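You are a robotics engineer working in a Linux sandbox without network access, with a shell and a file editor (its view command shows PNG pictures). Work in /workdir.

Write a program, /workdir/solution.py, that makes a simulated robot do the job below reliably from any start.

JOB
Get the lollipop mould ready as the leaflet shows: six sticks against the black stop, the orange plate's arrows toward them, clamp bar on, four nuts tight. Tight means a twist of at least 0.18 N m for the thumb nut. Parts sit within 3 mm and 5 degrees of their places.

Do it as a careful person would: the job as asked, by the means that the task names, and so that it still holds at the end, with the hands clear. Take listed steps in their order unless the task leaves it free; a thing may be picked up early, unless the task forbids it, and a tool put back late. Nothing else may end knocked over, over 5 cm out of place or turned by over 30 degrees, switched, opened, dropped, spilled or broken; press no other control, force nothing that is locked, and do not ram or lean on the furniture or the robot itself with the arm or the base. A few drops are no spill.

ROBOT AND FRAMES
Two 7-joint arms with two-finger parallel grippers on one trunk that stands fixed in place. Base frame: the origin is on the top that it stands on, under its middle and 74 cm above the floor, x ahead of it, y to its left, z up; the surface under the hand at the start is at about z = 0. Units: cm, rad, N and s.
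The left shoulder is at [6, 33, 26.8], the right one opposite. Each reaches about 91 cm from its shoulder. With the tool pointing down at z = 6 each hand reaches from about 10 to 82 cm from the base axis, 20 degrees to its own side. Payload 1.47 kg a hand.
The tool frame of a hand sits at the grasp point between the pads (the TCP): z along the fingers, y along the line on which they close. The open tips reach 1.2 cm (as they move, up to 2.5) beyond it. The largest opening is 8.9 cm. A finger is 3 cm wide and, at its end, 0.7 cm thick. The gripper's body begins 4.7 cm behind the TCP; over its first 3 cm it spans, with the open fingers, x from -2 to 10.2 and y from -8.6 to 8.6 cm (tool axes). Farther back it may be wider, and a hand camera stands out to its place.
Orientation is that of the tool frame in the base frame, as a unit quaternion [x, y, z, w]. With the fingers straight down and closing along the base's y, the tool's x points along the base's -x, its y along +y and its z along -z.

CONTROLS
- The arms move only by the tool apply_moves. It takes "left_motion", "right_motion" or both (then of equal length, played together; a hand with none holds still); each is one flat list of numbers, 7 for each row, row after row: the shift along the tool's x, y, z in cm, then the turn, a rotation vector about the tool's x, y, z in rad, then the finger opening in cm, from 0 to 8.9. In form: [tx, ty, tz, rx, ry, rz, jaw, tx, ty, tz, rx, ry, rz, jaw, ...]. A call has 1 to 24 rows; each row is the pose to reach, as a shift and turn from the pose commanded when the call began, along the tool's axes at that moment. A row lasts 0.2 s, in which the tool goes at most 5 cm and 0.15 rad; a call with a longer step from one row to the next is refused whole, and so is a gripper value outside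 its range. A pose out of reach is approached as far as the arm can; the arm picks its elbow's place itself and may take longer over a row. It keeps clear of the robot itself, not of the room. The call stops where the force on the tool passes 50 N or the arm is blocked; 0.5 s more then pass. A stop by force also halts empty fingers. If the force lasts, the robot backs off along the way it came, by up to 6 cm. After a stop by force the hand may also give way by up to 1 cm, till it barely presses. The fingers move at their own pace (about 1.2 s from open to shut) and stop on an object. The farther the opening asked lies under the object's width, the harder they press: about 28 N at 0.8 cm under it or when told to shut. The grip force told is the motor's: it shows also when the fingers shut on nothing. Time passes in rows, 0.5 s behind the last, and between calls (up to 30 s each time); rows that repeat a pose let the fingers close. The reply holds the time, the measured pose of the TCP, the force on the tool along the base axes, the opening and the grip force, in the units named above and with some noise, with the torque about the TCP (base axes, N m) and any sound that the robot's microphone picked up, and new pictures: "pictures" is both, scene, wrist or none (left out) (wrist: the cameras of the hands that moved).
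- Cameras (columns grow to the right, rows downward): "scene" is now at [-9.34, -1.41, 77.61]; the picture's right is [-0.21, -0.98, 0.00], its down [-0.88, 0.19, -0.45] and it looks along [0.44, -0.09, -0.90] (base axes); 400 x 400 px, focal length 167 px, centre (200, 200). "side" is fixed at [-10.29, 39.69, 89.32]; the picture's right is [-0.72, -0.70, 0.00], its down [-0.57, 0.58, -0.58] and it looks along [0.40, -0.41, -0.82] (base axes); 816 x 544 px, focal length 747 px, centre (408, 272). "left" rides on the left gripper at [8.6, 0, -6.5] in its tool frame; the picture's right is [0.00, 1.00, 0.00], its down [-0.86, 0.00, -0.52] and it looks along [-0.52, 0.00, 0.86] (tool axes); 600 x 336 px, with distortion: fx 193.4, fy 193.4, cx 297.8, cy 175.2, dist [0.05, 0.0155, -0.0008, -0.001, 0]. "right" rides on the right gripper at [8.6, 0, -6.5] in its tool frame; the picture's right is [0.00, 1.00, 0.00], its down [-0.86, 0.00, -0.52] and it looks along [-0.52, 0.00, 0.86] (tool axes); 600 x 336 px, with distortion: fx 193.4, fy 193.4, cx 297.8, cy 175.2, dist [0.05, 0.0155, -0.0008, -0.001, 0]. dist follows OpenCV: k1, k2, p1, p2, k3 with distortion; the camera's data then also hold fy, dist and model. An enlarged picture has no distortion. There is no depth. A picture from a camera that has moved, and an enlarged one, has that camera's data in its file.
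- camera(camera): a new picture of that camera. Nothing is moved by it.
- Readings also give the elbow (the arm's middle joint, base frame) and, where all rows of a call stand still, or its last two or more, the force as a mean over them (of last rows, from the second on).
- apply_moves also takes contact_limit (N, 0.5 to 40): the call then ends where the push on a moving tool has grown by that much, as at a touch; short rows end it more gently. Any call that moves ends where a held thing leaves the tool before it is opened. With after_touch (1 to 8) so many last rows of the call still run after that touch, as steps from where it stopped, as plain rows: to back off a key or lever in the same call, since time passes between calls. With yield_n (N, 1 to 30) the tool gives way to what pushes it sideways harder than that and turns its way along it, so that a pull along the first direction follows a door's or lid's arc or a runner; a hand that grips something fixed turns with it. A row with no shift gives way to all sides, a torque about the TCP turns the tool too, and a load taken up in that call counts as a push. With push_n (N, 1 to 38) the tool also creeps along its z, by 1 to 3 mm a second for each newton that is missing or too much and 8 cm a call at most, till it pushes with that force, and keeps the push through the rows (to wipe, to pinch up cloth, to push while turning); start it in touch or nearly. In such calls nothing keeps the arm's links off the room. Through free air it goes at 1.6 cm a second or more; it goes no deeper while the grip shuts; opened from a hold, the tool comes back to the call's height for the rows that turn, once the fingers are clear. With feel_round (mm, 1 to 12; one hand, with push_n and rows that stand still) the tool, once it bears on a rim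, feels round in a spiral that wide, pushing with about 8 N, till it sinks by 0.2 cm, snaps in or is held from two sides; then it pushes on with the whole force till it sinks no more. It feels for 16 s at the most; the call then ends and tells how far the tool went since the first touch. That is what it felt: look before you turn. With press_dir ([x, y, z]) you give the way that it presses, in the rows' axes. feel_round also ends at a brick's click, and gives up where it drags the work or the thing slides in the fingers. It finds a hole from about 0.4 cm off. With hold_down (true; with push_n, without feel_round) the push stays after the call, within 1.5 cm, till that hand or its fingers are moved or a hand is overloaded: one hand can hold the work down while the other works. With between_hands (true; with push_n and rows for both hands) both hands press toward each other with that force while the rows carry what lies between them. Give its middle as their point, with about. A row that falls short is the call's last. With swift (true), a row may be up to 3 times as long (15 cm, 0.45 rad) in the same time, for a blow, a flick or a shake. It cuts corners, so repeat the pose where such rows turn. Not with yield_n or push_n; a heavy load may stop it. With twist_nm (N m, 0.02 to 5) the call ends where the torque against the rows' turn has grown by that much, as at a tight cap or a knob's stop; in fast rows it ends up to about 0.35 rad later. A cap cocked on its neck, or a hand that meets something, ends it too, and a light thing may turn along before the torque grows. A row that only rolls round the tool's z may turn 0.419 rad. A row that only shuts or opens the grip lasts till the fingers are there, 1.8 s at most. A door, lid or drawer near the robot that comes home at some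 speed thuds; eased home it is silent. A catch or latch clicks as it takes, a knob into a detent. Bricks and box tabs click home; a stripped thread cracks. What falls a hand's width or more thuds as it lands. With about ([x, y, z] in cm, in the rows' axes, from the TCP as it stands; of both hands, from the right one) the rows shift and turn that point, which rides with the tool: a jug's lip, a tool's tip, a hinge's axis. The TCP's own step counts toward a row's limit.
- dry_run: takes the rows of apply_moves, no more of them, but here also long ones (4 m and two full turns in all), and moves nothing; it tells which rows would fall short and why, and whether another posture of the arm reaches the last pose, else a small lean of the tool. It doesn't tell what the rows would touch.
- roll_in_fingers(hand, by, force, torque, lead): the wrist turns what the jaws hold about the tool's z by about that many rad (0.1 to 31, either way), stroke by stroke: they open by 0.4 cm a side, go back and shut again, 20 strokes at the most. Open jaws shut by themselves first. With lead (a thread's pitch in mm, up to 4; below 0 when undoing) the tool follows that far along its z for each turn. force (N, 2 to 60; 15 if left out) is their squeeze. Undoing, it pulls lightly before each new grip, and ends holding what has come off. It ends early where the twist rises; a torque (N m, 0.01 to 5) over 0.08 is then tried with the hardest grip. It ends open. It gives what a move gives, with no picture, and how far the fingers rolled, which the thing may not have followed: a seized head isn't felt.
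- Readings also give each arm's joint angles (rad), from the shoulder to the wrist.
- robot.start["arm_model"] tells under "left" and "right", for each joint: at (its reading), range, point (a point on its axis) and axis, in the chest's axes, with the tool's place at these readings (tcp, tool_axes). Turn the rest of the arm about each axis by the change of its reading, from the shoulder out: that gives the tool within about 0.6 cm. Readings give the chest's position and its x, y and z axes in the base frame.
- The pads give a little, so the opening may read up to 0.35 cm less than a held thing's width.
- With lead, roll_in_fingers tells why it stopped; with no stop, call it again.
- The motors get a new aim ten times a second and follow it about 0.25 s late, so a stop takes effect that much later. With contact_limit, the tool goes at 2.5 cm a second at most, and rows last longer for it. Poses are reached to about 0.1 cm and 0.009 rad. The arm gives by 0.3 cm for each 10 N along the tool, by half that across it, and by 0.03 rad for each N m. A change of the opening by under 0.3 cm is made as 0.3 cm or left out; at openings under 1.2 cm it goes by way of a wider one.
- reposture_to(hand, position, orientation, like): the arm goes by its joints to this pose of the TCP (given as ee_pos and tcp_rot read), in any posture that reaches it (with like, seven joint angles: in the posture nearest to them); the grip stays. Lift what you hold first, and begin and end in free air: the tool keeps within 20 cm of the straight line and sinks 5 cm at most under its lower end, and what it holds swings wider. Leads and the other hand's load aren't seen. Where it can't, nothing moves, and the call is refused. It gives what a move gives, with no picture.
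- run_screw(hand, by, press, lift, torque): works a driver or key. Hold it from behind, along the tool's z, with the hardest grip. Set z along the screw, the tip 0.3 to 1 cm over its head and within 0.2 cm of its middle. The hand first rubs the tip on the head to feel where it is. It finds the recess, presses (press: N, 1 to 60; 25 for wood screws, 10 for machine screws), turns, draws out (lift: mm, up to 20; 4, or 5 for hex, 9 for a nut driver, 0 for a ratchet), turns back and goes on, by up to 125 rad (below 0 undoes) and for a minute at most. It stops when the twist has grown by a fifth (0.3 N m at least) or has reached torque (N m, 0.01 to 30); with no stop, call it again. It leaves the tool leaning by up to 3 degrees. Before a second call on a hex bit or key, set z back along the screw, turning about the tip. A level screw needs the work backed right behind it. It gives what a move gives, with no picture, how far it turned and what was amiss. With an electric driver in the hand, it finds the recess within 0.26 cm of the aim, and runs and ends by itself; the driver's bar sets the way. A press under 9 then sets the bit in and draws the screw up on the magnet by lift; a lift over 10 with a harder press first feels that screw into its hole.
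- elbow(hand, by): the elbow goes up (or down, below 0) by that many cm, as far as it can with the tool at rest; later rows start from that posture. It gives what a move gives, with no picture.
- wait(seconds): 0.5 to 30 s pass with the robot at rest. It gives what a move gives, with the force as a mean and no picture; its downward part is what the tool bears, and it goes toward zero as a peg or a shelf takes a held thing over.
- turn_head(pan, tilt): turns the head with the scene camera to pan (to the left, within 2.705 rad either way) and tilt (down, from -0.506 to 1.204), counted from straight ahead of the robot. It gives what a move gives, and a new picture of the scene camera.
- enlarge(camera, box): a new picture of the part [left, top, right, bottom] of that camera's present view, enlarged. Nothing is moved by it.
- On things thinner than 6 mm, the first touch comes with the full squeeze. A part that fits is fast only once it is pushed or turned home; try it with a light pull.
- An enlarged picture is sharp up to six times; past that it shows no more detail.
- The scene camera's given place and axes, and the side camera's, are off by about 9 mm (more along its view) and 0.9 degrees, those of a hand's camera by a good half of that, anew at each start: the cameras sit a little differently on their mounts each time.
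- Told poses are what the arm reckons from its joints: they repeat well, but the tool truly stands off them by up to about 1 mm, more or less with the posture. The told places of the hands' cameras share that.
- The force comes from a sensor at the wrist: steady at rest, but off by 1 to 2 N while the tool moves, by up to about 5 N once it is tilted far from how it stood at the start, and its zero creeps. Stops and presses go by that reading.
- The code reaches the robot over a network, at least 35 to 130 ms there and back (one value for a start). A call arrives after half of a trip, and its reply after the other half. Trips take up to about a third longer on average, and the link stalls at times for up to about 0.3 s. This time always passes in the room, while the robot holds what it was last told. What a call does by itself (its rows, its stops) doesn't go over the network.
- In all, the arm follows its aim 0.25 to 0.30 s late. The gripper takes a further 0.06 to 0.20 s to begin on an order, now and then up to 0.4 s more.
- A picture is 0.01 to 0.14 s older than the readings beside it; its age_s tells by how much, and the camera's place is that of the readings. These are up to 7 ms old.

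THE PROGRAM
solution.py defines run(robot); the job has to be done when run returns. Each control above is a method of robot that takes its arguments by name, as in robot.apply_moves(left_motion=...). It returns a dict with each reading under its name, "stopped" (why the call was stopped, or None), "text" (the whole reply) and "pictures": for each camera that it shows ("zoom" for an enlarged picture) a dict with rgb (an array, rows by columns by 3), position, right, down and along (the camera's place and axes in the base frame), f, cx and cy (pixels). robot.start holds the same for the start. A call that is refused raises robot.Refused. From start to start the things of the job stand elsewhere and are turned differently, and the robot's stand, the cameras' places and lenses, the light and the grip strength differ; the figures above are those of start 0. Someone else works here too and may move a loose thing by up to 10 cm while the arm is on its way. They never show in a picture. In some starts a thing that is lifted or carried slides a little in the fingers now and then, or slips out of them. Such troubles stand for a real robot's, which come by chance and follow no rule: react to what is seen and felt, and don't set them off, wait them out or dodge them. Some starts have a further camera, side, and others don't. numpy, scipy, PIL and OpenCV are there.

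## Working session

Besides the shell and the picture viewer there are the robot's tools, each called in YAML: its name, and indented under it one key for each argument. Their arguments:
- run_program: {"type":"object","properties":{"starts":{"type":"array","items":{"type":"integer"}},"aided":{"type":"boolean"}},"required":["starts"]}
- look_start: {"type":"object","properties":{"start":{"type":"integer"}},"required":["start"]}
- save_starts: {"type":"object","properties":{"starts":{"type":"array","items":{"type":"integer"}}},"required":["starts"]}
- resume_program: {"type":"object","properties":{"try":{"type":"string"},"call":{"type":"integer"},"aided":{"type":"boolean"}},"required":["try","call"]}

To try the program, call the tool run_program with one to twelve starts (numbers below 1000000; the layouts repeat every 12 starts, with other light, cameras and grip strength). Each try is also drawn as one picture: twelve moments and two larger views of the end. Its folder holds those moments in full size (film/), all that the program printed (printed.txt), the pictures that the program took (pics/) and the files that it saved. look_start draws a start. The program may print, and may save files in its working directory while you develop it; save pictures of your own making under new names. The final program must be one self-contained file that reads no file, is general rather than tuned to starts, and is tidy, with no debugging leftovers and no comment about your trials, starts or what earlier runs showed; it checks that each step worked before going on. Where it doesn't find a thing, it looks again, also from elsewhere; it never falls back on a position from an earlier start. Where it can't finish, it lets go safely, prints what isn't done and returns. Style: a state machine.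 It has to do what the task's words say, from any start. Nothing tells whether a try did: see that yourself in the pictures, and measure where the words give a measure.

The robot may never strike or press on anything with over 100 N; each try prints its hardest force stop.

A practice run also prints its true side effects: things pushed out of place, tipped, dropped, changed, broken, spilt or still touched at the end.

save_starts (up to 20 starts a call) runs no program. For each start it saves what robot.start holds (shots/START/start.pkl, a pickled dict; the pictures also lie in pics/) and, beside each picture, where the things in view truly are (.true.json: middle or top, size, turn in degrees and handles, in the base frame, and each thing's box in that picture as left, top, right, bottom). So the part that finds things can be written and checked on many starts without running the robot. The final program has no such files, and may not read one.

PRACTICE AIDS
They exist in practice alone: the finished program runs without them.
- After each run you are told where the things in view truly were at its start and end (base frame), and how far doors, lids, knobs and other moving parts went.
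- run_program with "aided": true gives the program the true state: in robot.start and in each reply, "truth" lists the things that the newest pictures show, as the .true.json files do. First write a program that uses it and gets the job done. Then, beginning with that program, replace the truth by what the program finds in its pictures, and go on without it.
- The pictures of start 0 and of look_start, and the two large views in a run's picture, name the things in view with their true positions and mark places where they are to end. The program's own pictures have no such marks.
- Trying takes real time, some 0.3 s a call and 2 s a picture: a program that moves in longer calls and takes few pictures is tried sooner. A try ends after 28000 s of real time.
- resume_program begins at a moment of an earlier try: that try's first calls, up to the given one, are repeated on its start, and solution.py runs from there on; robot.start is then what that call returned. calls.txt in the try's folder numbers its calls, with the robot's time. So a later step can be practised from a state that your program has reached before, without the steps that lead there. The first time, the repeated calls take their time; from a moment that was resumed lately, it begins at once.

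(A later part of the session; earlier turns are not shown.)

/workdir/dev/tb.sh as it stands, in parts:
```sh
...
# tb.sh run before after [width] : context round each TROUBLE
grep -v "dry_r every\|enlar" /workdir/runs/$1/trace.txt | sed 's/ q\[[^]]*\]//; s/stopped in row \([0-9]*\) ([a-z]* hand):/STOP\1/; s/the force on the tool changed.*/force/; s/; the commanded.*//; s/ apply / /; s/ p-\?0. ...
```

```bash
cd /workdir; for r in 028_start0 029_start3 030_start7; do echo == $r; grep "# lies\|# roll\|TROUBLE [ap]\|STOP\|stopped\|REFUSED" runs/$r/trace.txt | sed 's/ q\[[^]]*\]//; s/stopped in row \([0-9]*\) ([a-z]* hand):/STOP\1/; s/the force on the tool changed.*/force/; s/; the commanded.*//; s/ apply / /; s/ p-\?0.000 r-\?[0-9.]*//g; s/ T\[[^]]*\]//; s/  */ /g' | grep -v rolled | cut -c1-150; done | head -120
```

```text
== 028_start0
 # lies [8, 9] sup 0.84 [23.96 18.2 1.28] tilt 37 true [([24.1, 18.3, 1.0], 37)]
 # roll [23.96, 18.2, 1.28] y-72.2 lean -0.0 w 2.5 to [17.58, 14.58, 3.23] y-135.0 lean 0.53
215 281.4 L15 [17.59,14.63,3.25] y-134.9 l0.53 w2.52 g24.9 F[0.6,-0.4,-0.7] STOP15 force
 # lies [10, 11] sup 0.81 [18.04 15.18 0.92] tilt 1 true [([18.1, 15.1, 0.8], 0)]
 # lies [20, 21] sup 0.37 [41.46 -4.1 2.2 ] tilt 109 true [([41.6, -4.0, 1.3], 90)]
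 # TROUBLE approach it is not where it was seen
 # lies [30, 31] sup 0.74 [43.11 35.02 0.57] tilt 180 true [([43.1, 35.1, 0.8], 180)]
 # roll [43.11, 35.02, 0.57] y-170.7 lean 1.1 w 2.5 to [39.0, 40.83, 2.95] y-90.0 lean -0.35
313 417.1 L16 [39.05,40.85,2.93] y-90.3 l-0.35 w2.6 g23.2 F[-0.8,0.3,0.7] STOP16 force
 # lies [32, 33] sup 0.79 [39.03 39.04 1.28] tilt 90 true [([39.0, 39.4, 1.3], 90)]
 # roll [39.03, 39.04, 1.28] y-0.2 lean -0.35 w 2.5 to [39.0, 40.67, 2.58] y90.0 lean 1.1
336 456.1 L16 [39.01,40.69,2.62] y89.9 l1.10 w2.56 g24.6 F[-1.9,-0.5,1.6] STOP16 force
 # lies [34, 35] sup 0.79 [38.89 38.96 0.87] tilt 1 true [([38.9, 39.0, 0.8], 0)]
 # lies [44, 45] sup 0.82 [30.03 7.91 1.26] tilt 90 true [([30.1, 7.7, 1.3], 90)]
 # roll [30.08, 7.67, 1.26] y-78.1 lean -0.0 w 1.5 to [34.15, -3.0, 3.44] y-0.0 lean -0.0
396 538.8 L15 [34.55,-3.08,3.51] y-0.1 l0.00 w1.47 g20.9 F[0.2,0.0,0.7] STOP15 force
 # lies [46, 47] sup 0.36 [34.58 -3.37 1.35] tilt 157 true [([34.7, -3.0, 1.3], 90)]
 # TROUBLE approach it is not where it was seen
 # lies [56, 57] sup 0.78 [34.59 -3.33 1.27] tilt 90 true [([34.7, -3.0, 1.3], 90)]
 # roll [34.59, -3.33, 1.27] y0.2 lean 1.1 w 2.5 to [36.0, -10.31, 2.9] y90.0 lean -0.35
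457 638.8 L16 [35.97,-10.33,2.93] y90.2 l-0.35 w2.52 g24.1 F[0.8,-0.3,-0.1] STOP16 force
 # lies [58, 59] sup 0.82 [35.94 -9.01 0.86] tilt 1 true [([36.0, -9.0, 0.8], 0)]
 # lies [68, 69] sup 0.64 [42.72 -3.85 1.9 ] tilt 115 true [([41.6, -4.0, 1.3], 90)]
 # roll [42.72, -3.85, 1.9] y-90.7 lean 0.3 w 2.5 to [33.0, -4.1, 3.5] y-90.0 lean -0.02
519 727.6 L15 [32.96,-4.11,3.76] y-90.2 l-0.02 w2.52 g22.6 F[0.5,-0.1,0.5] STOP15 force
 # lies [70, 71] sup 0.28 [32.61 -4.67 1.68] tilt 68 true [([32.9, -4.6, 1.3], 90)]
 # TROUBLE approach it is not where it was seen
 # lies [74, 75] sup 0.79 [32.9 -4.88 1.33] tilt 90 true [([32.9, -4.6, 1.3], 90)]
 # roll [32.9, -4.88, 1.33] y-0.8 lean -0.35 w 2.5 to [30.0, 31.67, 2.58] y90.0 lean 1.1
559 805.4 L16 [30.06,31.6,2.69] y89.7 l1.10 w2.52 g27.7 F[-1.6,0.0,2.7] STOP16 force
 # lies [76, 77] sup 0.79 [29.9 29.88 0.87] tilt 1 true [([30.0, 30.0, 0.8], 0)]
== 029_start3
 # lies [2, 3] sup 0.55 [21.69 11.9 0.44] tilt 179 true [([21.7, 11.8, 0.8], 180)]
 # roll [21.69, 11.9, 0.44] y39.2 lean 1.1 w 2.5 to [28.28, -7.28, 2.98] y135.0 lean -0.34
214 301.2 L15 [28.3,-7.38,2.95] y135.1 l-0.34 w2.57 g24.0 F[-0.7,-0.3,-0.2] STOP15 force
 # lies [4, 5] sup 0.74 [27.15 -6.17 1.32] tilt 90 true [([27.3, -6.3, 1.3], 90)]
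 # roll [27.15, -6.17, 1.32] y-134.5 lean 1.1 w 2.5 to [27.93, -6.93, 2.89] y135.0 lean -0.35
REFUSED reposture_to it found no way there; nothing moved
REFUSED reposture_to it found no way there; nothing moved
REFUSED reposture_to it found no way there; nothing moved
REFUSED reposture_to it found no way there; nothing moved
REFUSED reposture_to it found no way there; nothing moved
REFUSED reposture_to it found no way there; nothing moved
REFUSED reposture_to it found no way there; nothing moved
REFUSED reposture_to it found no way there; nothing moved
241 341.5 L20 [25.99,-4.99,5.0] y135.3 l1.09 w3.76 g0.1 F[-0.1,-0.2,1.4] STOP14 force
 # TROUBLE pick the fingers met something on the way down
 # lies [8, 9] sup 0.71 [27.11 -6.1 1.2 ] tilt 90 true [([27.3, -6.3, 1.3], 90)]
 # roll [27.11, -6.1, 1.2] y-134.5 lean -0.0 w 2.5 to [26.82, -11.82, 3.47] y-45.0 lean -0.11
270 390.1 L15 [26.74,-11.85,3.4] y-45.0 l-0.12 w2.52 g27.9 F[0.1,-0.2,0.3] STOP15 force
 # lies [10, 11] sup 0.78 [ 27.04 -12.24 1.24] tilt 90 true [([27.2, -12.4, 1.3], 90)]
 # roll [27.04, -12.24, 1.24] y-135.0 lean 1.1 w 2.5 to [27.93, -12.93, 2.89] y135.0 lean -0.35
284 415.5 L20 [25.76,-11.09,3.16] y135.0 l1.10 w3.84 g0.0 F[0.8,-0.4,0.4] STOP20 force
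293 431.1 L16 [28.32,-13.21,3.01] y134.7 l-0.35 w2.52 g22.3 F[-0.6,-0.1,-0.5] STOP16 force
 # lies [12, 13] sup 0.79 [ 27.12 -11.98 0.97] tilt 1 true [([27.2, -12.0, 0.8], 0)]
 # lies [16, 17] sup 0.66 [11.49 13. 0.57] tilt 180 true [([11.5, 12.9, 0.8], 180)]
 # roll [11.49, 13.0, 0.57] y81.5 lean 1.1 w 2.5 to [30.0, -1.18, 2.97] y-90.0 lean -0.34
REFUSED reposture_to it found no way there; nothing moved
REFUSED reposture_to it found no way there; nothing moved
331 501.6 L16 [30.03,-1.23,2.94] y-89.8 l-0.34 w2.52 g23.2 F[-0.2,-0.1,0.2] STOP16 force
 # lies [18, 19] sup 0.83 [30.03 -2.96 1.37] tilt 90 true [([30.1, -2.7, 1.3], 90)]
 # roll [30.03, -2.96, 1.37] y-0.1 lean -0.35 w 2.5 to [30.0, -1.57, 3.06] y90.0 lean 1.1
355 540.4 L15 [29.98,-1.59,3.26] y90.1 l1.10 w2.52 g27.5 F[0.5,0.1,1.5] STOP15 force
 # lies [20, 21] sup 0.77 [30.06 -2.92 1.1 ] tilt 0 true [([30.1, -2.9, 0.8], 0)]
 # lies [24, 25] sup 0.70 [20.92 19.79 0.6 ] tilt 180 true [([20.9, 19.8, 0.8], 180)]
 # roll [20.92, 19.79, 0.6] y140.2 lean 1.1 w 2.5 to [16.83, 12.0, 2.95] y180.0 lean -0.35
REFUSED reposture_to it found no way there; nothing moved
393 604.3 L16 [16.82,11.98,3.02] y-179.8 l-0.35 w2.52 g23.7 F[-0.3,-0.3,0.6] STOP16 force
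 # lies [26, 27] sup 0.80 [15.1 12.03 1.36] tilt 90 true [([15.3, 12.0, 1.3], 90)]
 # roll [15.1, 12.03, 1.36] y-90.3 lean -0.35 w 2.5 to [16.68, 12.0, 2.57] y-0.0 lean 1.1
414 633.4 L11 [15.95,11.98,12.06] y-0.0 l0.73 w1.63 g0.0 F[-0.6,0.0,-0.2] heard: thud STOP9 the held thing left the tool
 # TROUBLE put_back the left hand was stopped on its way
 # TROUBLE roll_over the left hand was stopped on its way
 # lies [30, 31] sup 0.64 [ 9.13 10.65 1.18] tilt 93 true [([8.9, 10.6, 1.3], 90)]
 # roll [9.13, 10.65, 1.18] y71.4 lean -0.35 w 2.5 to [16.74, 12.0, 2.49] y-0.0 lean 1.15
443 692.2 L16 [16.77,12.0,3.24] y-0.1 l1.15 w2.52 g27.4 F[-0.9,0.4,0.2] STOP15 force
 # lies [32, 33] sup 0.77 [15.14 11.98 1.07] tilt 0 true [([15.1, 12.0, 0.8], 0)]
 # lies [36, 37] sup 0.65 [ 7.89 22.03 0.64] tilt 180 true [([7.9, 22.2, 0.8], 180)]
 # roll [7.89, 22.03, 0.64] y29.4 lean 1.1 w 2.5 to [24.0, 22.18, 2.96] y90.0 lean -0.35
481 765.0 L16 [24.01,22.13,3.21] y89.9 l-0.35 w2.57 g23.5 F[-0.4,-0.7,-0.4] STOP16 force
 # lies [38, 39] sup 0.76 [24.12 24.03 1.31] tilt 90 true [([24.1, 23.8, 1.3], 90)]
 # roll [24.12, 24.03, 1.31] y179.2 lean 1.1 w 2.5 to [24.0, 22.68, 2.89] y90.0 lean -0.35
505 804.5 L16 [23.97,22.66,2.87] y90.0 l-0.35 w2.52 g24.4 F[-0.5,-0.8,0.3] STOP16 force
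 # lies [40, 41] sup 0.71 [24.05 23.9 1.05] tilt 0 true [([24.0, 23.9, 0.8], 0)]
== 030_start7
 # lies [4, 5] sup 0.73 [24.72 10.75 0.5 ] tilt 180 true [([24.7, 10.8, 0.8], 180)]
 # roll [24.72, 10.75, 0.5] y36.3 lean 1.1 w 2.5 to [16.71, 10.71, 2.96] y45.0 lean -0.34
212 272.5 L21 [25.52,9.63,3.31] y-53.7 l1.10 w3.75 g0.1 F[0.3,1.5,-1.3] STOP21 force
 # TROUBLE pick the fingers met something on the way down
 # lies [10, 11] sup 0.73 [27.67 10.57 0.5 ] tilt 179 true [([27.6, 10.6, 0.8], 180)]
 # roll [27.67, 10.57, 0.5] y-79.7 lean 1.1 w 2.5 to [28.28, 19.28, 2.97] y-135.0 lean -0.34
247 333.7 L15 [28.27,19.34,3.05] y-134.9 l-0.35 w2.59 g23.8 F[-0.1,1.4,1.3] STOP15 force
 # lies [12, 13] sup 0.74 [27.02 18.02 1.21] tilt 90 true [([27.2, 18.2, 1.3], 90)]
 # roll [27.02, 18.02, 1.21] y-45.2 lean 1.1 w 2.5 to [27.93, 18.93, 2.89] y-135.0 lean -0.35
270 374.8 L17 [27.94,18.88,2.89] y-135.1 l-0.35 w2.59 g22.5 F[-0.1,1.2,1.5] STOP15 force
 # lies [14, 15] sup 0.83 [27.49 17.97 1.04] tilt 0 true [([27.4, 18.1, 0.8], 0)]
 # lies [20, 21] sup 0.58 [17.09 44.13 0.39] tilt 180 true [([17.1, 44.1, 0.8], 180)]
 # roll [17.09, 44.13, 0.39] y165.8 lean 1.1 w 2.5 to [25.29, 43.71, 2.96] y135.0 lean -0.35
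315 456.3 L16 [25.42,43.55,2.91] y134.6 l-0.34 w2.51 g21.8 F[0.4,0.8,-0.7] STOP16 force
 # lies [22, 23] sup 0.70 [24.19 44.85 1.19] tilt 90 true [([24.3, 44.7, 1.3], 90)]
 # roll [24.19, 44.85, 1.19] y-135.5 lean -0.35 w 2.5 to [25.18, 43.82, 2.57] y-45.0 lean 1.1
337 493.4 L16 [25.18,43.81,2.55] y-44.8 l1.10 w2.51 g23.0 F[0.4,1.7,-0.7] STOP16 force
 # lies [24, 25] sup 0.80 [24.19 44.93 1.03] tilt 1 true [([24.1, 44.9, 0.8], 0)]
 # lies [28, 29] sup 0.55 [20.96 20.66 0.46] tilt 180 true [([20.9, 20.7, 0.8], 180)]
 # roll [20.96, 20.66, 0.46] y-25.5 lean 1.1 w 2.5 to [16.71, 13.71, 2.96] y45.0 lean -0.35
REFUSED reposture_to it found no way there; nothing moved
375 569.5 L16 [16.65,13.66,3.01] y44.8 l-0.34 w2.51 g21.2 F[-0.5,0.3,-0.6] STOP16 force
 # lies [30, 31] sup 0.72 [17.96 14.84 1.18] tilt 90 true [([17.8, 14.7, 1.3], 90)]
 # roll [17.96, 14.84, 1.18] y135.4 lean 1.1 w 2.5 to [17.07, 14.07, 2.88] y45.0 lean -0.36
398 608.5 L16 [17.13,14.15,2.92] y45.3 l-0.35 w2.51 g22.6 F[-0.6,0.1,0.1] STOP16 force
 # lies [32, 33] sup 0.70 [17.93 14.91 0.96] tilt 1 true [([17.9, 15.0, 0.8], 0)]
 # lies [36, 37] sup 0.71 [24.7 10.74 0.47] tilt 180 true [([24.7, 10.8, 0.8], 180)]
 # roll [24.7, 10.74, 0.47] y159.3 lean 1.1 w 2.5 to [13.82, 12.0, 2.96] y180.0 lean -0.34
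REFUSED reposture_to it found no way there; nothing moved
436 671.1 L16 [13.95,11.93,2.91] y-179.8 l-0.34 w2.57 g23.0 F[0.1,1.4,-0.3] STOP16 force
 # lies [38, 39] sup 0.76 [12.27 11.97 1.26] tilt 90 true [([12.5, 12.0, 1.3], 90)]
 # roll [12.27, 11.97, 1.26] y-89.2 lean -0.35 w 2.5 to [13.67, 12.0, 2.57] y-0.0 lean 1.1
459 710.1 L16 [13.59,12.03,2.57] y0.1 l1.11 w2.51 g23.4 F[0.3,2.7,1.6] STOP16 force
 # lies [40, 41] sup 0.67 [12.09 11.93 1.06] tilt 1 true [([12.1, 12.1, 0.8], 0)]
```

```bash
cd /workdir; grep -E "^(239|240|241|242|283|284|285) " runs/029_start3/trace.txt | cut -c1-260; grep -E "^(211|212|213) " runs/030_start7/trace.txt | cut -c1-260; ls runs/029_start3/film | head -20; grep -n "^241\|^284" runs/029_start3/calls.txt | cut -c1-200
```

```text
239 337.1 dry_r every row is in reach
240 338.1 apply L2 [25.98,-5.0,8.61] y135.3 l1.10 w3.76 g0.0 F[0.4,0.0,0.5] T[0.05,0.05,-0.03] q[-0.4,-1.5,1.8,2.9,-0.3,-1.0,1.8] 
241 341.5 apply L20 [25.99,-4.99,5.0] y135.3 l1.09 w3.76 g0.1 F[-0.1,-0.2,1.4] T[0.13,0.1,0.02] q[-0.4,-1.6,2.0,2.9,-0.1,-1.0,1.8] stopped in row 14 (left hand): the force on the tool changed by as much as was asked; the commanded pose now lies on the row's li
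242 342.5 apply L2 [25.93,-4.96,12.05] y135.3 l1.10 w3.76 g0.1 F[0.1,-0.1,0.3] T[0.04,0.01,0.0] q[-0.4,-1.4,1.7,2.9,-0.4,-1.0,1.7] 
283 410.8 apply L2 [25.85,-11.03,8.6] y135.0 l1.10 w3.84 g0.1 F[0.5,-0.3,0.2] T[0.06,0.02,-0.02] q[-0.9,-0.8,2.4,2.7,0.5,-0.9,0.6] 
284 415.5 apply L20 [25.76,-11.09,3.16] y135.0 l1.10 w3.84 g0.0 F[0.8,-0.4,0.4] T[0.08,0.06,-0.03] q[-1.2,-0.9,2.7,2.6,0.6,-1.1,0.5] stopped in row 20 (left hand): the force on the tool changed by as much as was asked; the commanded pose now lies on the row's 
285 416.3 apply L1 [25.76,-11.11,3.25] y135.0 l1.10 w3.84 g0.1 F[0.4,-0.2,0.3] T[0.05,0.03,-0.01] q[-1.2,-0.9,2.7,2.6,0.6,-1.1,0.5] 
211 267.8 apply L2 [25.57,9.71,8.56] y-53.7 l1.10 w3.75 g0.0 F[0.5,1.6,-2.0] T[0.05,0.19,0.22] q[1.6,0.8,-0.8,1.8,0.3,1.9,2.7] 
212 272.5 apply L21 [25.52,9.63,3.31] y-53.7 l1.10 w3.75 g0.1 F[0.3,1.5,-1.3] T[0.08,0.18,0.2] q[1.6,0.9,-0.8,1.8,0.4,1.8,2.7] stopped in row 21 (left hand): the force on the tool changed by as much as was asked; the commanded pose now lies on the row's line, 
213 273.7 apply L3 [25.56,9.71,12.0] y-53.8 l1.10 w3.75 g0.0 F[0.4,1.6,-2.3] T[0.09,0.21,0.19] q[1.6,0.8,-0.9,1.8,0.2,1.9,2.7] 
00_0s.png
01_25s.png
02_61s.png
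03_91s.png
04_142s.png
05_177s.png
06_245s.png
07_327s.png
08_457s.png
09_566s.png
10_742s.png
11_813s.png
241:241 341.5 s apply_moves
284:284 415.5 s apply_moves
```

View /workdir/runs/029_start3/film.png

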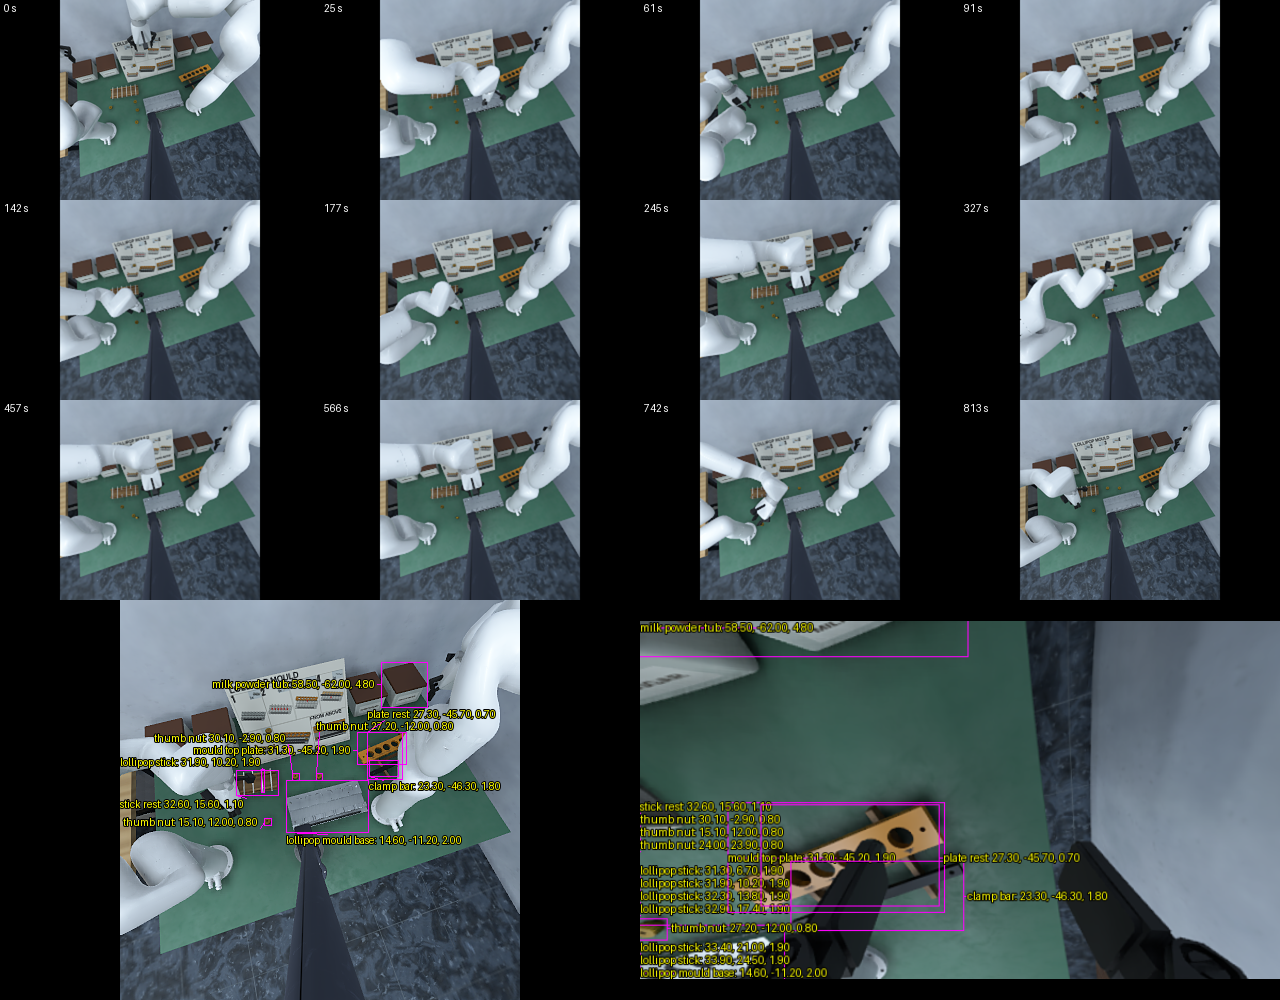

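```bash
cd /workdir; wc -l src/*.py; cat src/a_geometry.py src/b_kinematics.py
```

```text
  108 src/a_geometry.py
  106 src/b_kinematics.py
  360 src/c_vision.py
  206 src/d_parts.py
  310 src/e_arm.py
  104 src/f_driver.py
  648 src/g_job.py
 1842 total
"""Gets the lollipop mould ready: six sticks, the orange plate, the clamp bar, four tight nuts.

Lengths are in cm and angles in rad.  A pose is a 4 x 4 matrix in the robot's base frame.
"""
from functools import cached_property
from itertools import islice, product

import cv2
import numpy as np
from scipy.ndimage import gaussian_filter1d, map_coordinates, maximum_filter1d
from scipy.optimize import least_squares
from scipy.spatial.transform import Rotation


class Trouble(Exception):
    """A step did not work out."""


# ------------------------------------------------------------------------------------ geometry

def pose(place=(0, 0, 0), turn=(0, 0, 0)):
    matrix = np.eye(4)
    matrix[:3, :3] = cv2.Rodrigues(np.array(turn, float))[0]
    matrix[:3, 3] = place
    return matrix


def flat(place, yaw):
    return pose(place, (0, 0, yaw))


def shifted(matrix, by):
    return pose(by) @ matrix


def raised(matrix, by):
    return shifted(matrix, (0, 0, by))


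def inverse(matrix):
    return np.linalg.inv(matrix)


def apply(matrix, points):
    return np.asarray(points, float) @ matrix[:3, :3].T + matrix[:3, 3]


def turn_of(matrix):
    return Rotation.from_matrix(matrix[..., :3, :3]).as_rotvec()


def yaw_of(matrix):
    """The heading of a pose, taken from its y axis."""
    return np.arctan2(-matrix[0, 1], matrix[1, 1])


def level(matrix):
    return flat(matrix[:3, 3], yaw_of(matrix))


def spun(matrix, yaw):
    return matrix @ flat((0, 0, 0), yaw)


def tipped(matrix, angle):
    return matrix @ pose(turn=(angle, 0, 0))


def tilt_of(matrix):
    return np.arccos(np.clip(matrix[2, 2], -1, 1))


def gap(a, b):
    return np.linalg.norm(a[:3, 3] - b[:3, 3])


def angle_between(a, b):
    return np.linalg.norm(turn_of(inverse(a) @ b))


def between(a, b, share):
    change = inverse(a) @ b
    return a @ pose(share * change[:3, 3], share * turn_of(change))


def wrap(angle):
    return (angle + np.pi) % (2 * np.pi) - np.pi


def unit(vectors):
    return vectors / (np.linalg.norm(vectors, axis=-1, keepdims=True) + 1e-12)


def downward(place, yaw, lean=0.0):
    """A tool pose with the fingers down, leaning about the line on which they close."""
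    return flat(place, yaw) @ pose(turn=(0, np.pi + lean, 0))


def lean_of(tool):
    upright = inverse(level(tool)) @ tool
    return np.arctan2(-upright[0, 2], -upright[2, 2])


def segment_distance(points, a, b):
    along = b - a
    share = np.sum((points - a) * along, -1) / np.sum(along * along, -1)
    return np.linalg.norm(points - a - np.clip(share, 0, 1)[..., None] * along, axis=-1)

# ---------------------------------------------------------------------------------- kinematics

# Balls (x, y, z, radius in the tool frame) that cover the hand, its camera and the wrist, with
# the room that the robot's own guard keeps round them.
HAND_BALLS = np.array([[0, 0, -0.7, 4.4], [0, 4.5, -4.6, 2.9], [0, -4.5, -4.6, 2.9],
                       [9.1, 0, -8.6, 2.9], [2.7, 0, -9.8, 4], [-1.5, 0, -16.5, 5.3],
                       [0, 0, -15.7, 6.1], [0, 0, -24, 5.3]])
GUARD_ROOM = 1.5
CAMERA_FOOT = np.array([9.9, 0, -5.7, 1])
NEAR_ZONE = 40.0        # Tall things stand farther out than this, and farther than the work.
MAST = [((0, 0, 0), (0, 0, 4.5), 4.5), ((0, 0, 10), (-11, 0, 78), 2.5)]


def hand_balls(tools, load):
    """The middles, at each pose of the tool, and the radii of the balls round hand and load."""
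    balls = np.vstack([HAND_BALLS, *load])
    middles = np.einsum("nij,kj->nki", tools[:, :3, :3], balls[:, :3]) + tools[:, None, :3, 3]
    return middles, balls[:, 3]


class Chain:
    """The joints of one arm; every method takes many postures at once."""

    def __init__(self, model, chest):
        self.zero = np.array(model["at"])
        self.axes = unit(np.array(model["axis"]))
        self.points = np.array(model["point"]) + chest
        self.tool = pose(np.array(model["tcp"]) + chest,
                         turn_of(np.array(model["tool_axes"]).T))
        self.low, self.high = np.array(model["range"]).T
        self.shoulder = self.points[0]
        self.sense = self.axes[0, 2]

    def forward(self, q):
        """The joints' axes, points on them, and the tool's pose."""
        frame = np.tile(np.eye(4), (len(q), 1, 1))
        step = frame.copy()
        axes, points = [], []
        for axis, point, angle in zip(self.axes, self.points, (q - self.zero).T):
            axes.append(frame[:, :3, :3] @ axis)
            points.append(frame[:, :3, :3] @ point + frame[:, :3, 3])
            step[:, :3, :3] = Rotation.from_rotvec(angle[:, None] * axis).as_matrix()
            step[:, :3, 3] = point - step[:, :3, :3] @ point
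            frame = frame @ step
        return np.stack(axes, 1), np.stack(points, 1), frame @ self.tool

    def solve(self, goals, q, rounds=30):
        """Postures near q that put the tool at the goals, and which of them really do."""
        for _ in range(rounds):
            axes, points, tools = self.forward(q)
            error = np.c_[(goals - tools)[:, :3, 3] / 30,
                          turn_of(goals[:, :3, :3] @ tools[:, :3, :3].transpose(0, 2, 1))]
            levers = np.cross(axes, tools[:, None, :3, 3] - points) / 30
            columns = np.concatenate([levers, axes], -1)
            ease = 0.5 * (np.clip(q, self.low + 0.3, self.high - 0.3) - q)
            wanted = error - np.einsum("nji,nj->ni", columns, ease)
            gram = columns.transpose(0, 2, 1) @ columns + 1e-4 * np.eye(6)
            change = ease + (columns @ np.linalg.solve(gram, wanted[..., None]))[..., 0]
            q = q + change / np.maximum(1, np.abs(change).max(1, keepdims=True) / 0.4)
        return q, np.linalg.norm(error, axis=1) < 0.005

    def bearing(self, place):
        return np.arctan2(place[1] - self.shoulder[1], place[0] - self.shoulder[0])

    def seed(self, goal, swing):
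        """A rough posture for the goal, with the elbow swung to one side."""
        bearing = self.bearing(goal[:3, 3])
        roll = wrap(np.pi - self.sense * (yaw_of(goal) - bearing))
        return [self.sense * bearing - swing, -0.3, swing, 2.3, 0, 1.0, roll]

    def trunk(self, axes):
        """Capsules (end, end, radius) for the column and for the motor beside the shoulder."""
        return [(self.shoulder * (1, 1, 0), self.shoulder, 6.0),
                (self.shoulder, self.shoulder + 8 * self.sense * axes[..., 1:2, :], 6.3)]

    def links(self, q):
        """Capsules that cover the arm in one posture."""
        axes, points, tools = self.forward(q[None])
        shoulder, elbow, wrist = points[0, [0, 3, 4]]
        return self.trunk(axes[0]) + [(shoulder, elbow, 6.0), (elbow, wrist, 6.0),
                                      (wrist, tools[0, :3, 3], 8.0)]

    def clearance(self, q, capsules, load, places):
        """How far hand, load and forearm stay from the capsules, their trunk and the back row.

        The back row is taken to leave room round the given places of work.
        """
        axes, points, tools = self.forward(q)
        hand, radii = hand_balls(tools, load)
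        elbow, wrist = points[:, 3:4], points[:, 4:5]
        balls = np.concatenate([hand, wrist, (elbow + wrist) / 2, elbow], 1)
        radii = np.r_[radii, 5.0, 6.0, 7.0]
        gaps = [segment_distance(balls, np.array(a, float), np.array(b, float)) - radius - radii
                for a, b, radius in capsules]
        for a, b, radius in self.trunk(axes) + [(self.shoulder, points[:, 2:3], 5.0)]:
            gaps.append(segment_distance(balls[:, :-2], a, b) - radius - radii[:-2])
        limit = NEAR_ZONE
        for place in places:
            aside = np.maximum(np.abs(balls[..., 1] - place[..., 1]) - 15, 0)
            limit = np.maximum(limit, place[..., 0] + 5 - 0.5 * aside)
        limit = np.where(np.abs(balls[..., 1]) > 40, limit + 8, limit) + 0.45 * balls[..., 2]
        return np.concatenate(gaps + [limit - balls[..., 0] - radii + GUARD_ROOM], 1).min(1)

    def slack(self, q):
        return np.minimum(q - self.low, self.high - q).min(1)
```

```bash
cd /workdir; cat src/c_vision.py
```

```text
# -------------------------------------------------------------------------------------- vision

TABLE_TINT = np.array([0.75, 1, 0.835])


def told_camera(picture):
    axes = np.array([picture["right"], picture["down"], picture["along"]]).T
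    return pose(picture["position"], turn_of(axes))


def fingertip(opening):
    """How far the fingertips stand beyond the TCP."""
    return np.interp(opening, [0, 2, 3, 4.5, 6, 7.5, 8.9],
                     [2.45, 2.54, 2.52, 2.39, 2.14, 1.76, 1.22])


def ramp(value, zero, one):
    return np.clip((value - zero) / (one - zero), 0, 1)


def sample(image, pixels):
    """The image's colours at an array of pixel places."""
    where = [pixels[..., 1], pixels[..., 0]]
    return np.stack([map_coordinates(image[..., channel], where, order=1, mode="nearest")
                     for channel in range(3)], -1)


def balanced(rgb):
    """The picture without its colour cast, in units of the green table's brightness."""
    rgb = rgb.astype(np.float32) + 1
    shares = rgb / rgb[..., 1:2]
    table = (shares[..., 0] < 0.83) & (shares[..., 2] < 0.97) & (rgb[..., 1] > 25)
    if table.sum() < 200:
        return rgb / np.median(rgb)
    return rgb * TABLE_TINT / np.median(shares[table], 0) / np.median(rgb[table][:, 1])


def colours(rgb):
    """How much each pixel of a plan looks like each material, from 0 to 1."""
    red, green, blue = np.moveaxis(balanced(rgb), -1, 0)
    table = ramp((green - red) / (green + 0.1), 0.07, 0.14) * ramp(green / (blue + 0.01), 0.92, 1.0)
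    warm = (red - blue) / (red + blue + 0.2)
    yellow = (green - blue) / (np.abs(red - blue) + 0.01)
    neutral = (1 - table) * ramp(warm, 0.22, 0.12)
    cream = (255 * ramp(np.where(neutral > 0.5, warm, -1), -0.15, 0.15)).astype(np.uint8)
    creamier = 0.3 / 255 * (cream.astype(float) - cv2.medianBlur(cream, 15))
    return {"any": 1 - table,
            "cream": neutral * ramp(red, 0.9, 1.4) * ramp(creamier, 0.008, 0.025),
            "black": neutral * ramp(green, 0.75, 0.55),
            "orange": ramp(warm, 0.35, 0.5) * ramp(yellow, 0.75, 0.65),
            "brass": ramp(warm, 0.2, 0.33) * ramp(yellow, 0.52, 0.58)}


class View:
    """An enlarged picture of a hand's camera, with the tool's pose at that time."""

    def __init__(self, picture, tool, mount, opening):
        self.rgb, self.focal = picture["rgb"], picture["f"]
        self.centre = np.array([picture["cx"], picture["cy"]]) - 0.5
        self.size = np.array(self.rgb.shape[1::-1])
        self.tool, self.mount, self.opening = tool, mount, opening
        self.tone = cv2.GaussianBlur(self.rgb.astype(np.float32) / 255, (0, 0), 0.8)
        tip, inner = fingertip(opening), opening / 2 - 0.1
        self.screens = [(tool, (-4, -6, -15), (4, 6, -4.3))]
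        for side in (-1, 1):
            for thickness, end in ((1.1, tip + 0.1), (3.0, tip - 2.6)):
                y = sorted([side * inner, side * (inner + thickness)])
                self.screens.append((tool, (-1.7, y[0], -5), (1.7, y[1], end)))

    @property
    def camera(self):
        return self.tool @ self.mount

    @cached_property
    def things(self):
        """How little each pixel looks like bare table."""
        return colours(self.rgb)["any"]

    def project(self, points):
        local = apply(inverse(self.camera), points)
        return self.focal * local[..., :2] / np.maximum(local[..., 2:], 0.1) + self.centre

    def shows(self, points, boxes=()):
        """Which points lie in the picture, with no finger or box (pose, low, high) before them."""
        pixels = self.project(points)
        shown = np.all((pixels > 3) & (pixels < self.size - 4), -1)
        for frame, low, high in [*self.screens, *boxes]:
            eye = apply(inverse(frame), self.camera[:3, 3])
            rays = apply(inverse(frame), points) - eye + 1e-9
            a, b = (np.array(low) - eye) / rays, (np.array(high) - eye) / rays
            enter, leave = np.minimum(a, b).max(-1), np.maximum(a, b).min(-1)
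            shown &= ~((enter < np.minimum(leave, 0.995) - 0.002) & (leave > 0))
        return shown

    def plan(self, low, high, height, scale):
        """The level patch between two corners seen from straight above, and what of it shows."""
        x, y = (np.arange(a, b, 1 / scale) for a, b in zip(low, high))
        points = np.stack(np.broadcast_arrays(x[None], y[:, None], height), -1)
        pixels = self.project(points).astype(np.float32)
        return cv2.remap(self.rgb, pixels, None, cv2.INTER_LINEAR), self.shows(points), points

    def edge_strength(self, pixels, normals, reach):
        """Contrast across each normal, at every half pixel out to the reach."""
        steps = np.arange(-reach - 0.5, reach + 0.6, 0.5)
        across = pixels[:, None] + steps[None, :, None] * normals[:, None]
        sideways = normals[:, None, ::-1] * (-1, 1)
        tones = np.mean([sample(self.tone, across + k * sideways) for k in (-1.5, 0, 1.5)], 0)
        brightness = tones.mean((1, 2))[:, None] + 0.02
        return np.linalg.norm(tones[:, 2:] - tones[:, :-2], axis=-1) / (2 * np.sqrt(brightness))


def taken_up(views, points):
    """Which points may lie in some thing, as no view shows bare table through them."""
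    taken = np.ones(points.shape[:-1], bool)
    for view in views:
        column, row = np.moveaxis(np.clip(view.project(points) + 0.5, 0, view.size - 1), -1, 0)
        taken &= ~view.shows(points) | (view.things[row.astype(int), column.astype(int)] > 0.5)
    return taken


def line(a, b, spacing=0.5):
    """Edge samples: rows of a point and the edge's direction there."""
    a, b = np.array(a, float), np.array(b, float)
    count = max(2, round(np.linalg.norm(b - a) / spacing))
    shares = (np.arange(count)[:, None] + 0.5) / count
    return np.c_[a + (b - a) * shares, np.tile(unit(b - a), (count, 1))]


def circle(centre, radius, count, span=np.pi):
    angles = span * (2 * (np.arange(count) + 0.5) / count - 1)
    out = np.c_[np.cos(angles), np.sin(angles), 0 * angles]
    return np.c_[np.array(centre) + radius * out, np.cross((0, 0, 1), out)]


def rectangle(x, y, z, spacings=(0.25, 0.6)):
    return np.vstack([line((x[0], end, z), (x[1], end, z), spacings[0]) for end in y]
                     + [line((side, y[0], z), (side, y[1], z), spacings[1]) for side in x])


def moved(rows, by):
    return np.c_[apply(by, rows[:, :3]), rows[:, 3:] @ by[:3, :3].T]


class Shape:
    """What a rigid thing looks like: fixed edges, round rods, and boxes that hide things."""

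    def __init__(self, edges, rods=(), boxes=()):
        self.edges, self.rods, self.boxes = np.vstack(edges), list(rods), list(boxes)

    def joined(self, other, place):
        return Shape([self.edges, moved(other.edges, place)],
                     self.rods + [(moved(axis, place), radius) for axis, radius in other.rods],
                     self.boxes + other.solid(place))

    def outline(self, eye):
        """The edges, with the rods' outlines as they are seen from the eye."""
        rows = [self.edges]
        for axis, radius in self.rods:
            side = np.cross(axis[:, 3:], eye - axis[:, :3])
            lift = np.minimum(radius / np.linalg.norm(side, axis=1, keepdims=True), 1)
            toward = lift * np.cross(unit(side), axis[:, 3:])
            aside = np.sqrt(1 - lift ** 2) * unit(side)
            rows += [np.c_[axis[:, :3] + radius * (toward + sign * aside), axis[:, 3:]]
                     for sign in (-1, 1)]
        return np.vstack(rows)

    def solid(self, place):
        return [(place @ frame, low, high) for frame, low, high in self.boxes]

    def height_at(self, points, spare=0.0):
        """How high the boxes stand at or just beside each point."""
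        heights = np.zeros(points.shape[:-1])
        for frame, low, high in self.boxes:
            local = apply(inverse(frame), points)[..., :2]
            inside = np.all((local + spare > low[:2]) & (local - spare < high[:2]), -1)
            heights = np.maximum(heights, inside * (frame[2, 3] + high[2]))
        return heights


class Fit:
    """Moves a shape, within a spread of its guessed pose, onto the edges in some views.

    The spread is the doubt in x, y, z and in the turns about them, in the shape's own axes.
    The support is the share of the visible outline that ends up on an edge.
    """

    def __init__(self, shape, guess, spread, views, hidden_by=()):
        self.shape, self.views, self.hidden_by = shape, views, list(hidden_by)
        self.guess, self.spread = guess, np.array(spread) + 1e-6
        self.change, self.support = np.zeros(6), 0.0
        for share in (1, 0.5, 0.25):
            self.search(share)
        for reach in (4, 3, 2, 2):
            self.polish(reach)

    @property
    def place(self):
        return self.guess @ pose(self.change[:3], self.change[3:])

    def samples(self, view):
        """The visible outline: its points, their normals in the picture, and how they shift."""
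        place = self.place
        relative = inverse(view.camera) @ place
        rows = self.shape.outline(inverse(relative)[:3, 3])
        rows = rows[view.shows(apply(place, rows[:, :3]), self.shape.solid(place) + self.hidden_by)]
        points, directions = np.split(moved(rows, relative), 2, 1)
        plane = np.cross(points, directions)
        plane /= np.linalg.norm(plane[:, :2], axis=1, keepdims=True)
        slope = view.focal * plane / points[:, 2:] @ relative[:3, :3]
        return (apply(place, rows[:, :3]), plane[:, :2], np.c_[slope, np.cross(rows[:, :3], slope)])

    def probe(self, reach=None, share=1):
        """The contrast across every sample, out to the reach or as far as the spread goes."""
        found = [self.samples(view) for view in self.views]
        shifts = np.vstack([entry[2] for entry in found])
        if reach is None:
            sway = np.linalg.norm(shifts * self.spread * share, axis=1)
            reach = int(np.clip(1.3 * np.percentile(np.r_[sway, 0], 90), 2, 80))
        strength = np.vstack([view.edge_strength(view.project(points), normals, reach)
                              for view, (points, normals, _) in zip(self.views, found)])
        return strength, shifts, reach

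    def search(self, share):
        """Tries many changes at once and keeps the one that puts most samples on edges."""
        strength, shifts, reach = self.probe(share=share)
        if reach <= 2 or len(strength) < 10:
            return
        merit = maximum_filter1d(strength / (strength + 0.04), 1 + 2 * (reach // 5), axis=1)
        merit = gaussian_filter1d(merit, 1 + reach / 6, axis=1)
        tries = np.random.default_rng(0).uniform(-1, 1, (3000, 6)) * self.spread * share
        tries[0] = 0
        columns = np.clip(np.rint(2 * (tries @ shifts.T + reach)), 0, 4 * reach).astype(int)
        self.change += tries[np.argmax(merit[np.arange(len(merit)), columns].mean(1))]

    def polish(self, reach):
        """Robust least squares on the nearest clear edge of each sample."""
        strength, shifts, _ = self.probe(reach)
        self.support = 0.0
        if len(strength) < 10:
            return
        steps = np.linspace(-reach, reach, strength.shape[1])
        best = 1 + np.argmax((strength * np.exp(-0.5 * (steps / reach) ** 2))[:, 1:-1], 1)
        before, peak, after = (strength[np.arange(len(best)), best + k] for k in (-1, 0, 1))
        bend = np.minimum(before - 2 * peak + after, -1e-9)
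        offsets = steps[best] + 0.5 * np.clip(0.5 * (before - after) / bend, -1, 1)
        clear = ramp(peak, 0.01, 0.025) * (np.abs(offsets) < reach - 0.1)
        step = np.zeros(6)
        for _ in range(6):
            weights = clear / (1 + ((offsets - shifts @ step) / (reach / 4)) ** 2)
            normal = shifts.T @ (weights[:, None] * shifts) + np.diag(self.spread ** -2)
            step = np.linalg.solve(normal, shifts.T @ (weights * offsets)
                                   - self.change * self.spread ** -2)
        self.change += step
        self.support = np.mean(clear * ramp(np.abs(offsets - shifts @ step), 1.5, 0.7))


def true_mount(fits, told):
    """The camera's pose on the hand and the mould's pose that agree with all single-view fits."""
    sights = []
    for fit in fits:
        view = fit.views[0]
        points = fit.samples(view)[0][::4]
        sights.append((view.tool, apply(inverse(fit.place), points),
                       unit(apply(inverse(view.camera), points))))
    guess = flat((*fits[0].place[:2, 3], 0), yaw_of(fits[0].place))
    spread = np.array([0.6, 0.6, 1, 0.01, 0.01, 0.01, 9, 9, 0.05, 0.002, 0.002, 1])

    def poses(x):
        return told @ pose(x[:3], x[3:6]), guess @ pose(x[6:9], x[9:])

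    def misfit(x):
        mount, place = poses(x)
        errors = [unit(apply(inverse(tool @ mount) @ place, points)) - rays
                  for tool, points, rays in sights]
        return np.r_[np.vstack(errors).ravel() / 0.005, x / spread]

    result = least_squares(misfit, np.zeros(12), x_scale=spread)
    return (*poses(result.x), 0.005 * np.sqrt(np.mean(result.fun[:-12] ** 2)))


def best_fit(shape, guess, usual, unusual, views, hidden_by=(), floor=-np.inf):
    """The fit within the usual spread, unless one within the unusual spread is clearly better.

    The shape's origin cannot lie under the floor.  Only its small ends tell where a stick is
    along its axis, so it is also tried at every place there.
    """
    def fitted(start, spread):
        fit = Fit(shape, start, spread, views, hidden_by)
        fit.support *= fit.place[2, 3] > floor - 0.4
        return fit

    def better(fit, starts, spread, clearly):
        if fit.support + clearly >= 1:
            return fit
        other = max((fitted(start, spread) for start in starts), key=lambda other: other.support)
        return other if other.support > fit.support + clearly else fit

    margin = 0.1 if len(views) == 1 else 0.03
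    higher = raised(guess, max(0, floor + 0.7 * unusual[2] - guess[2, 3]))
    fit = better(fitted(guess, usual), [higher], unusual, 0.11 if shape is STICK else margin)
    if shape is STICK:
        fit = better(fit, [fit.place @ pose((0, y, 0)) for y in np.arange(-2, 2.1, 0.25)],
                     np.minimum(unusual, (0.05, 0.15, 0.1, 0.02, 0, 0.01)), margin)
    return fit


def spot(view, part, height):
    """Level poses, best first, of patches at that height with the part's size and colour."""
    width, length = part.size
    scale = 3 if length > 20 else 6
    reach = 1.5 * (view.camera[2, 3] - height)
    middle = view.tool[:2, 3]
    rgb, shown, points = view.plan(np.maximum(middle - reach, (-10, -80)),
                                   np.minimum(middle + reach, (62, 80)), height, scale)
    likeness = np.where(shown, colours(rgb)[part.colour], 0.3).astype(np.float32)
    half = int(scale * (np.hypot(width, length) / 2 + 1.5))
    grid = np.stack(np.meshgrid(*[np.arange(-half, half + 1) / scale] * 2), -1)
    best, best_yaw = np.zeros(shown.shape), np.zeros(shown.shape)
    for yaw in np.radians(np.arange(-90, 90, 3 if width != length else 180)):
        local = np.abs(grid @ flat((0, 0, 0), yaw)[:2, :2])
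        beyond = ((local - (width / 2, length / 2)).max(-1) if width != length
                  else np.linalg.norm(local, axis=-1) - width / 2)
        core = ramp(beyond, 0.5 / scale, -0.5 / scale)
        ring = (beyond > 0.3) & (beyond < 1.5)
        score = cv2.filter2D(likeness, -1, core / core.sum() - ring / ring.sum(),
                             borderType=cv2.BORDER_CONSTANT)
        best_yaw[score > best] = yaw
        best = np.maximum(best, score)
    places = []
    while best.max() > part.least_score and len(places) < 12:
        peak = np.unravel_index(np.argmax(best), best.shape)
        places.append(flat(points[peak], best_yaw[peak]))
        local = np.abs(apply(inverse(places[-1]), points)[..., :2])
        best[(local < 0.8 * np.array(part.size) + 0.5).all(-1)] = 0
    return places


def sightings(views, part):
    """Fits of the part wherever two views agree that it lies on or just above the table."""
    eyes = [view.camera[:3, 3] for view in views]
    first, second = (spot(view, part, part.rest_height + part.middle) for view in views)
    fits = []
    for a, b in product(first, second):
        rays = np.c_[a[:3, 3] - eyes[0], eyes[1] - b[:3, 3]]
        shares = np.linalg.lstsq(rays, eyes[1] - eyes[0], rcond=None)[0]
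        miss = np.linalg.norm(eyes[0] + rays @ shares - eyes[1])
        height = eyes[0][2] + shares[0] * rays[2, 0] - part.middle
        if (miss > 0.5 + part.size[1] / 20 or not -3 < height < 6
                or abs(np.sin(yaw_of(a) - yaw_of(b))) > 0.15):
            continue
        guesses = []
        for z in {np.clip(height, 0, part.rest_height + more) for more in (1, 4)}:
            place = eyes[0] + rays[:, 0] * (z + part.middle - eyes[0][2]) / rays[2, 0]
            guesses += [flat((*place[:2], z), yaw_of(a) + turn) for turn in part.sides]
        spreads = part.spread(1.2, 1.2), part.spread(1.2, 2, 0.2)
        fits.append(max((best_fit(part, guess, *spreads, views) for guess in guesses),
                        key=lambda fit: fit.support))
    return [fit for fit in sorted(fits, key=lambda fit: -fit.support)
            if fit.support > part.least_support and fit.place[2, 3] + part.middle < 5]
```

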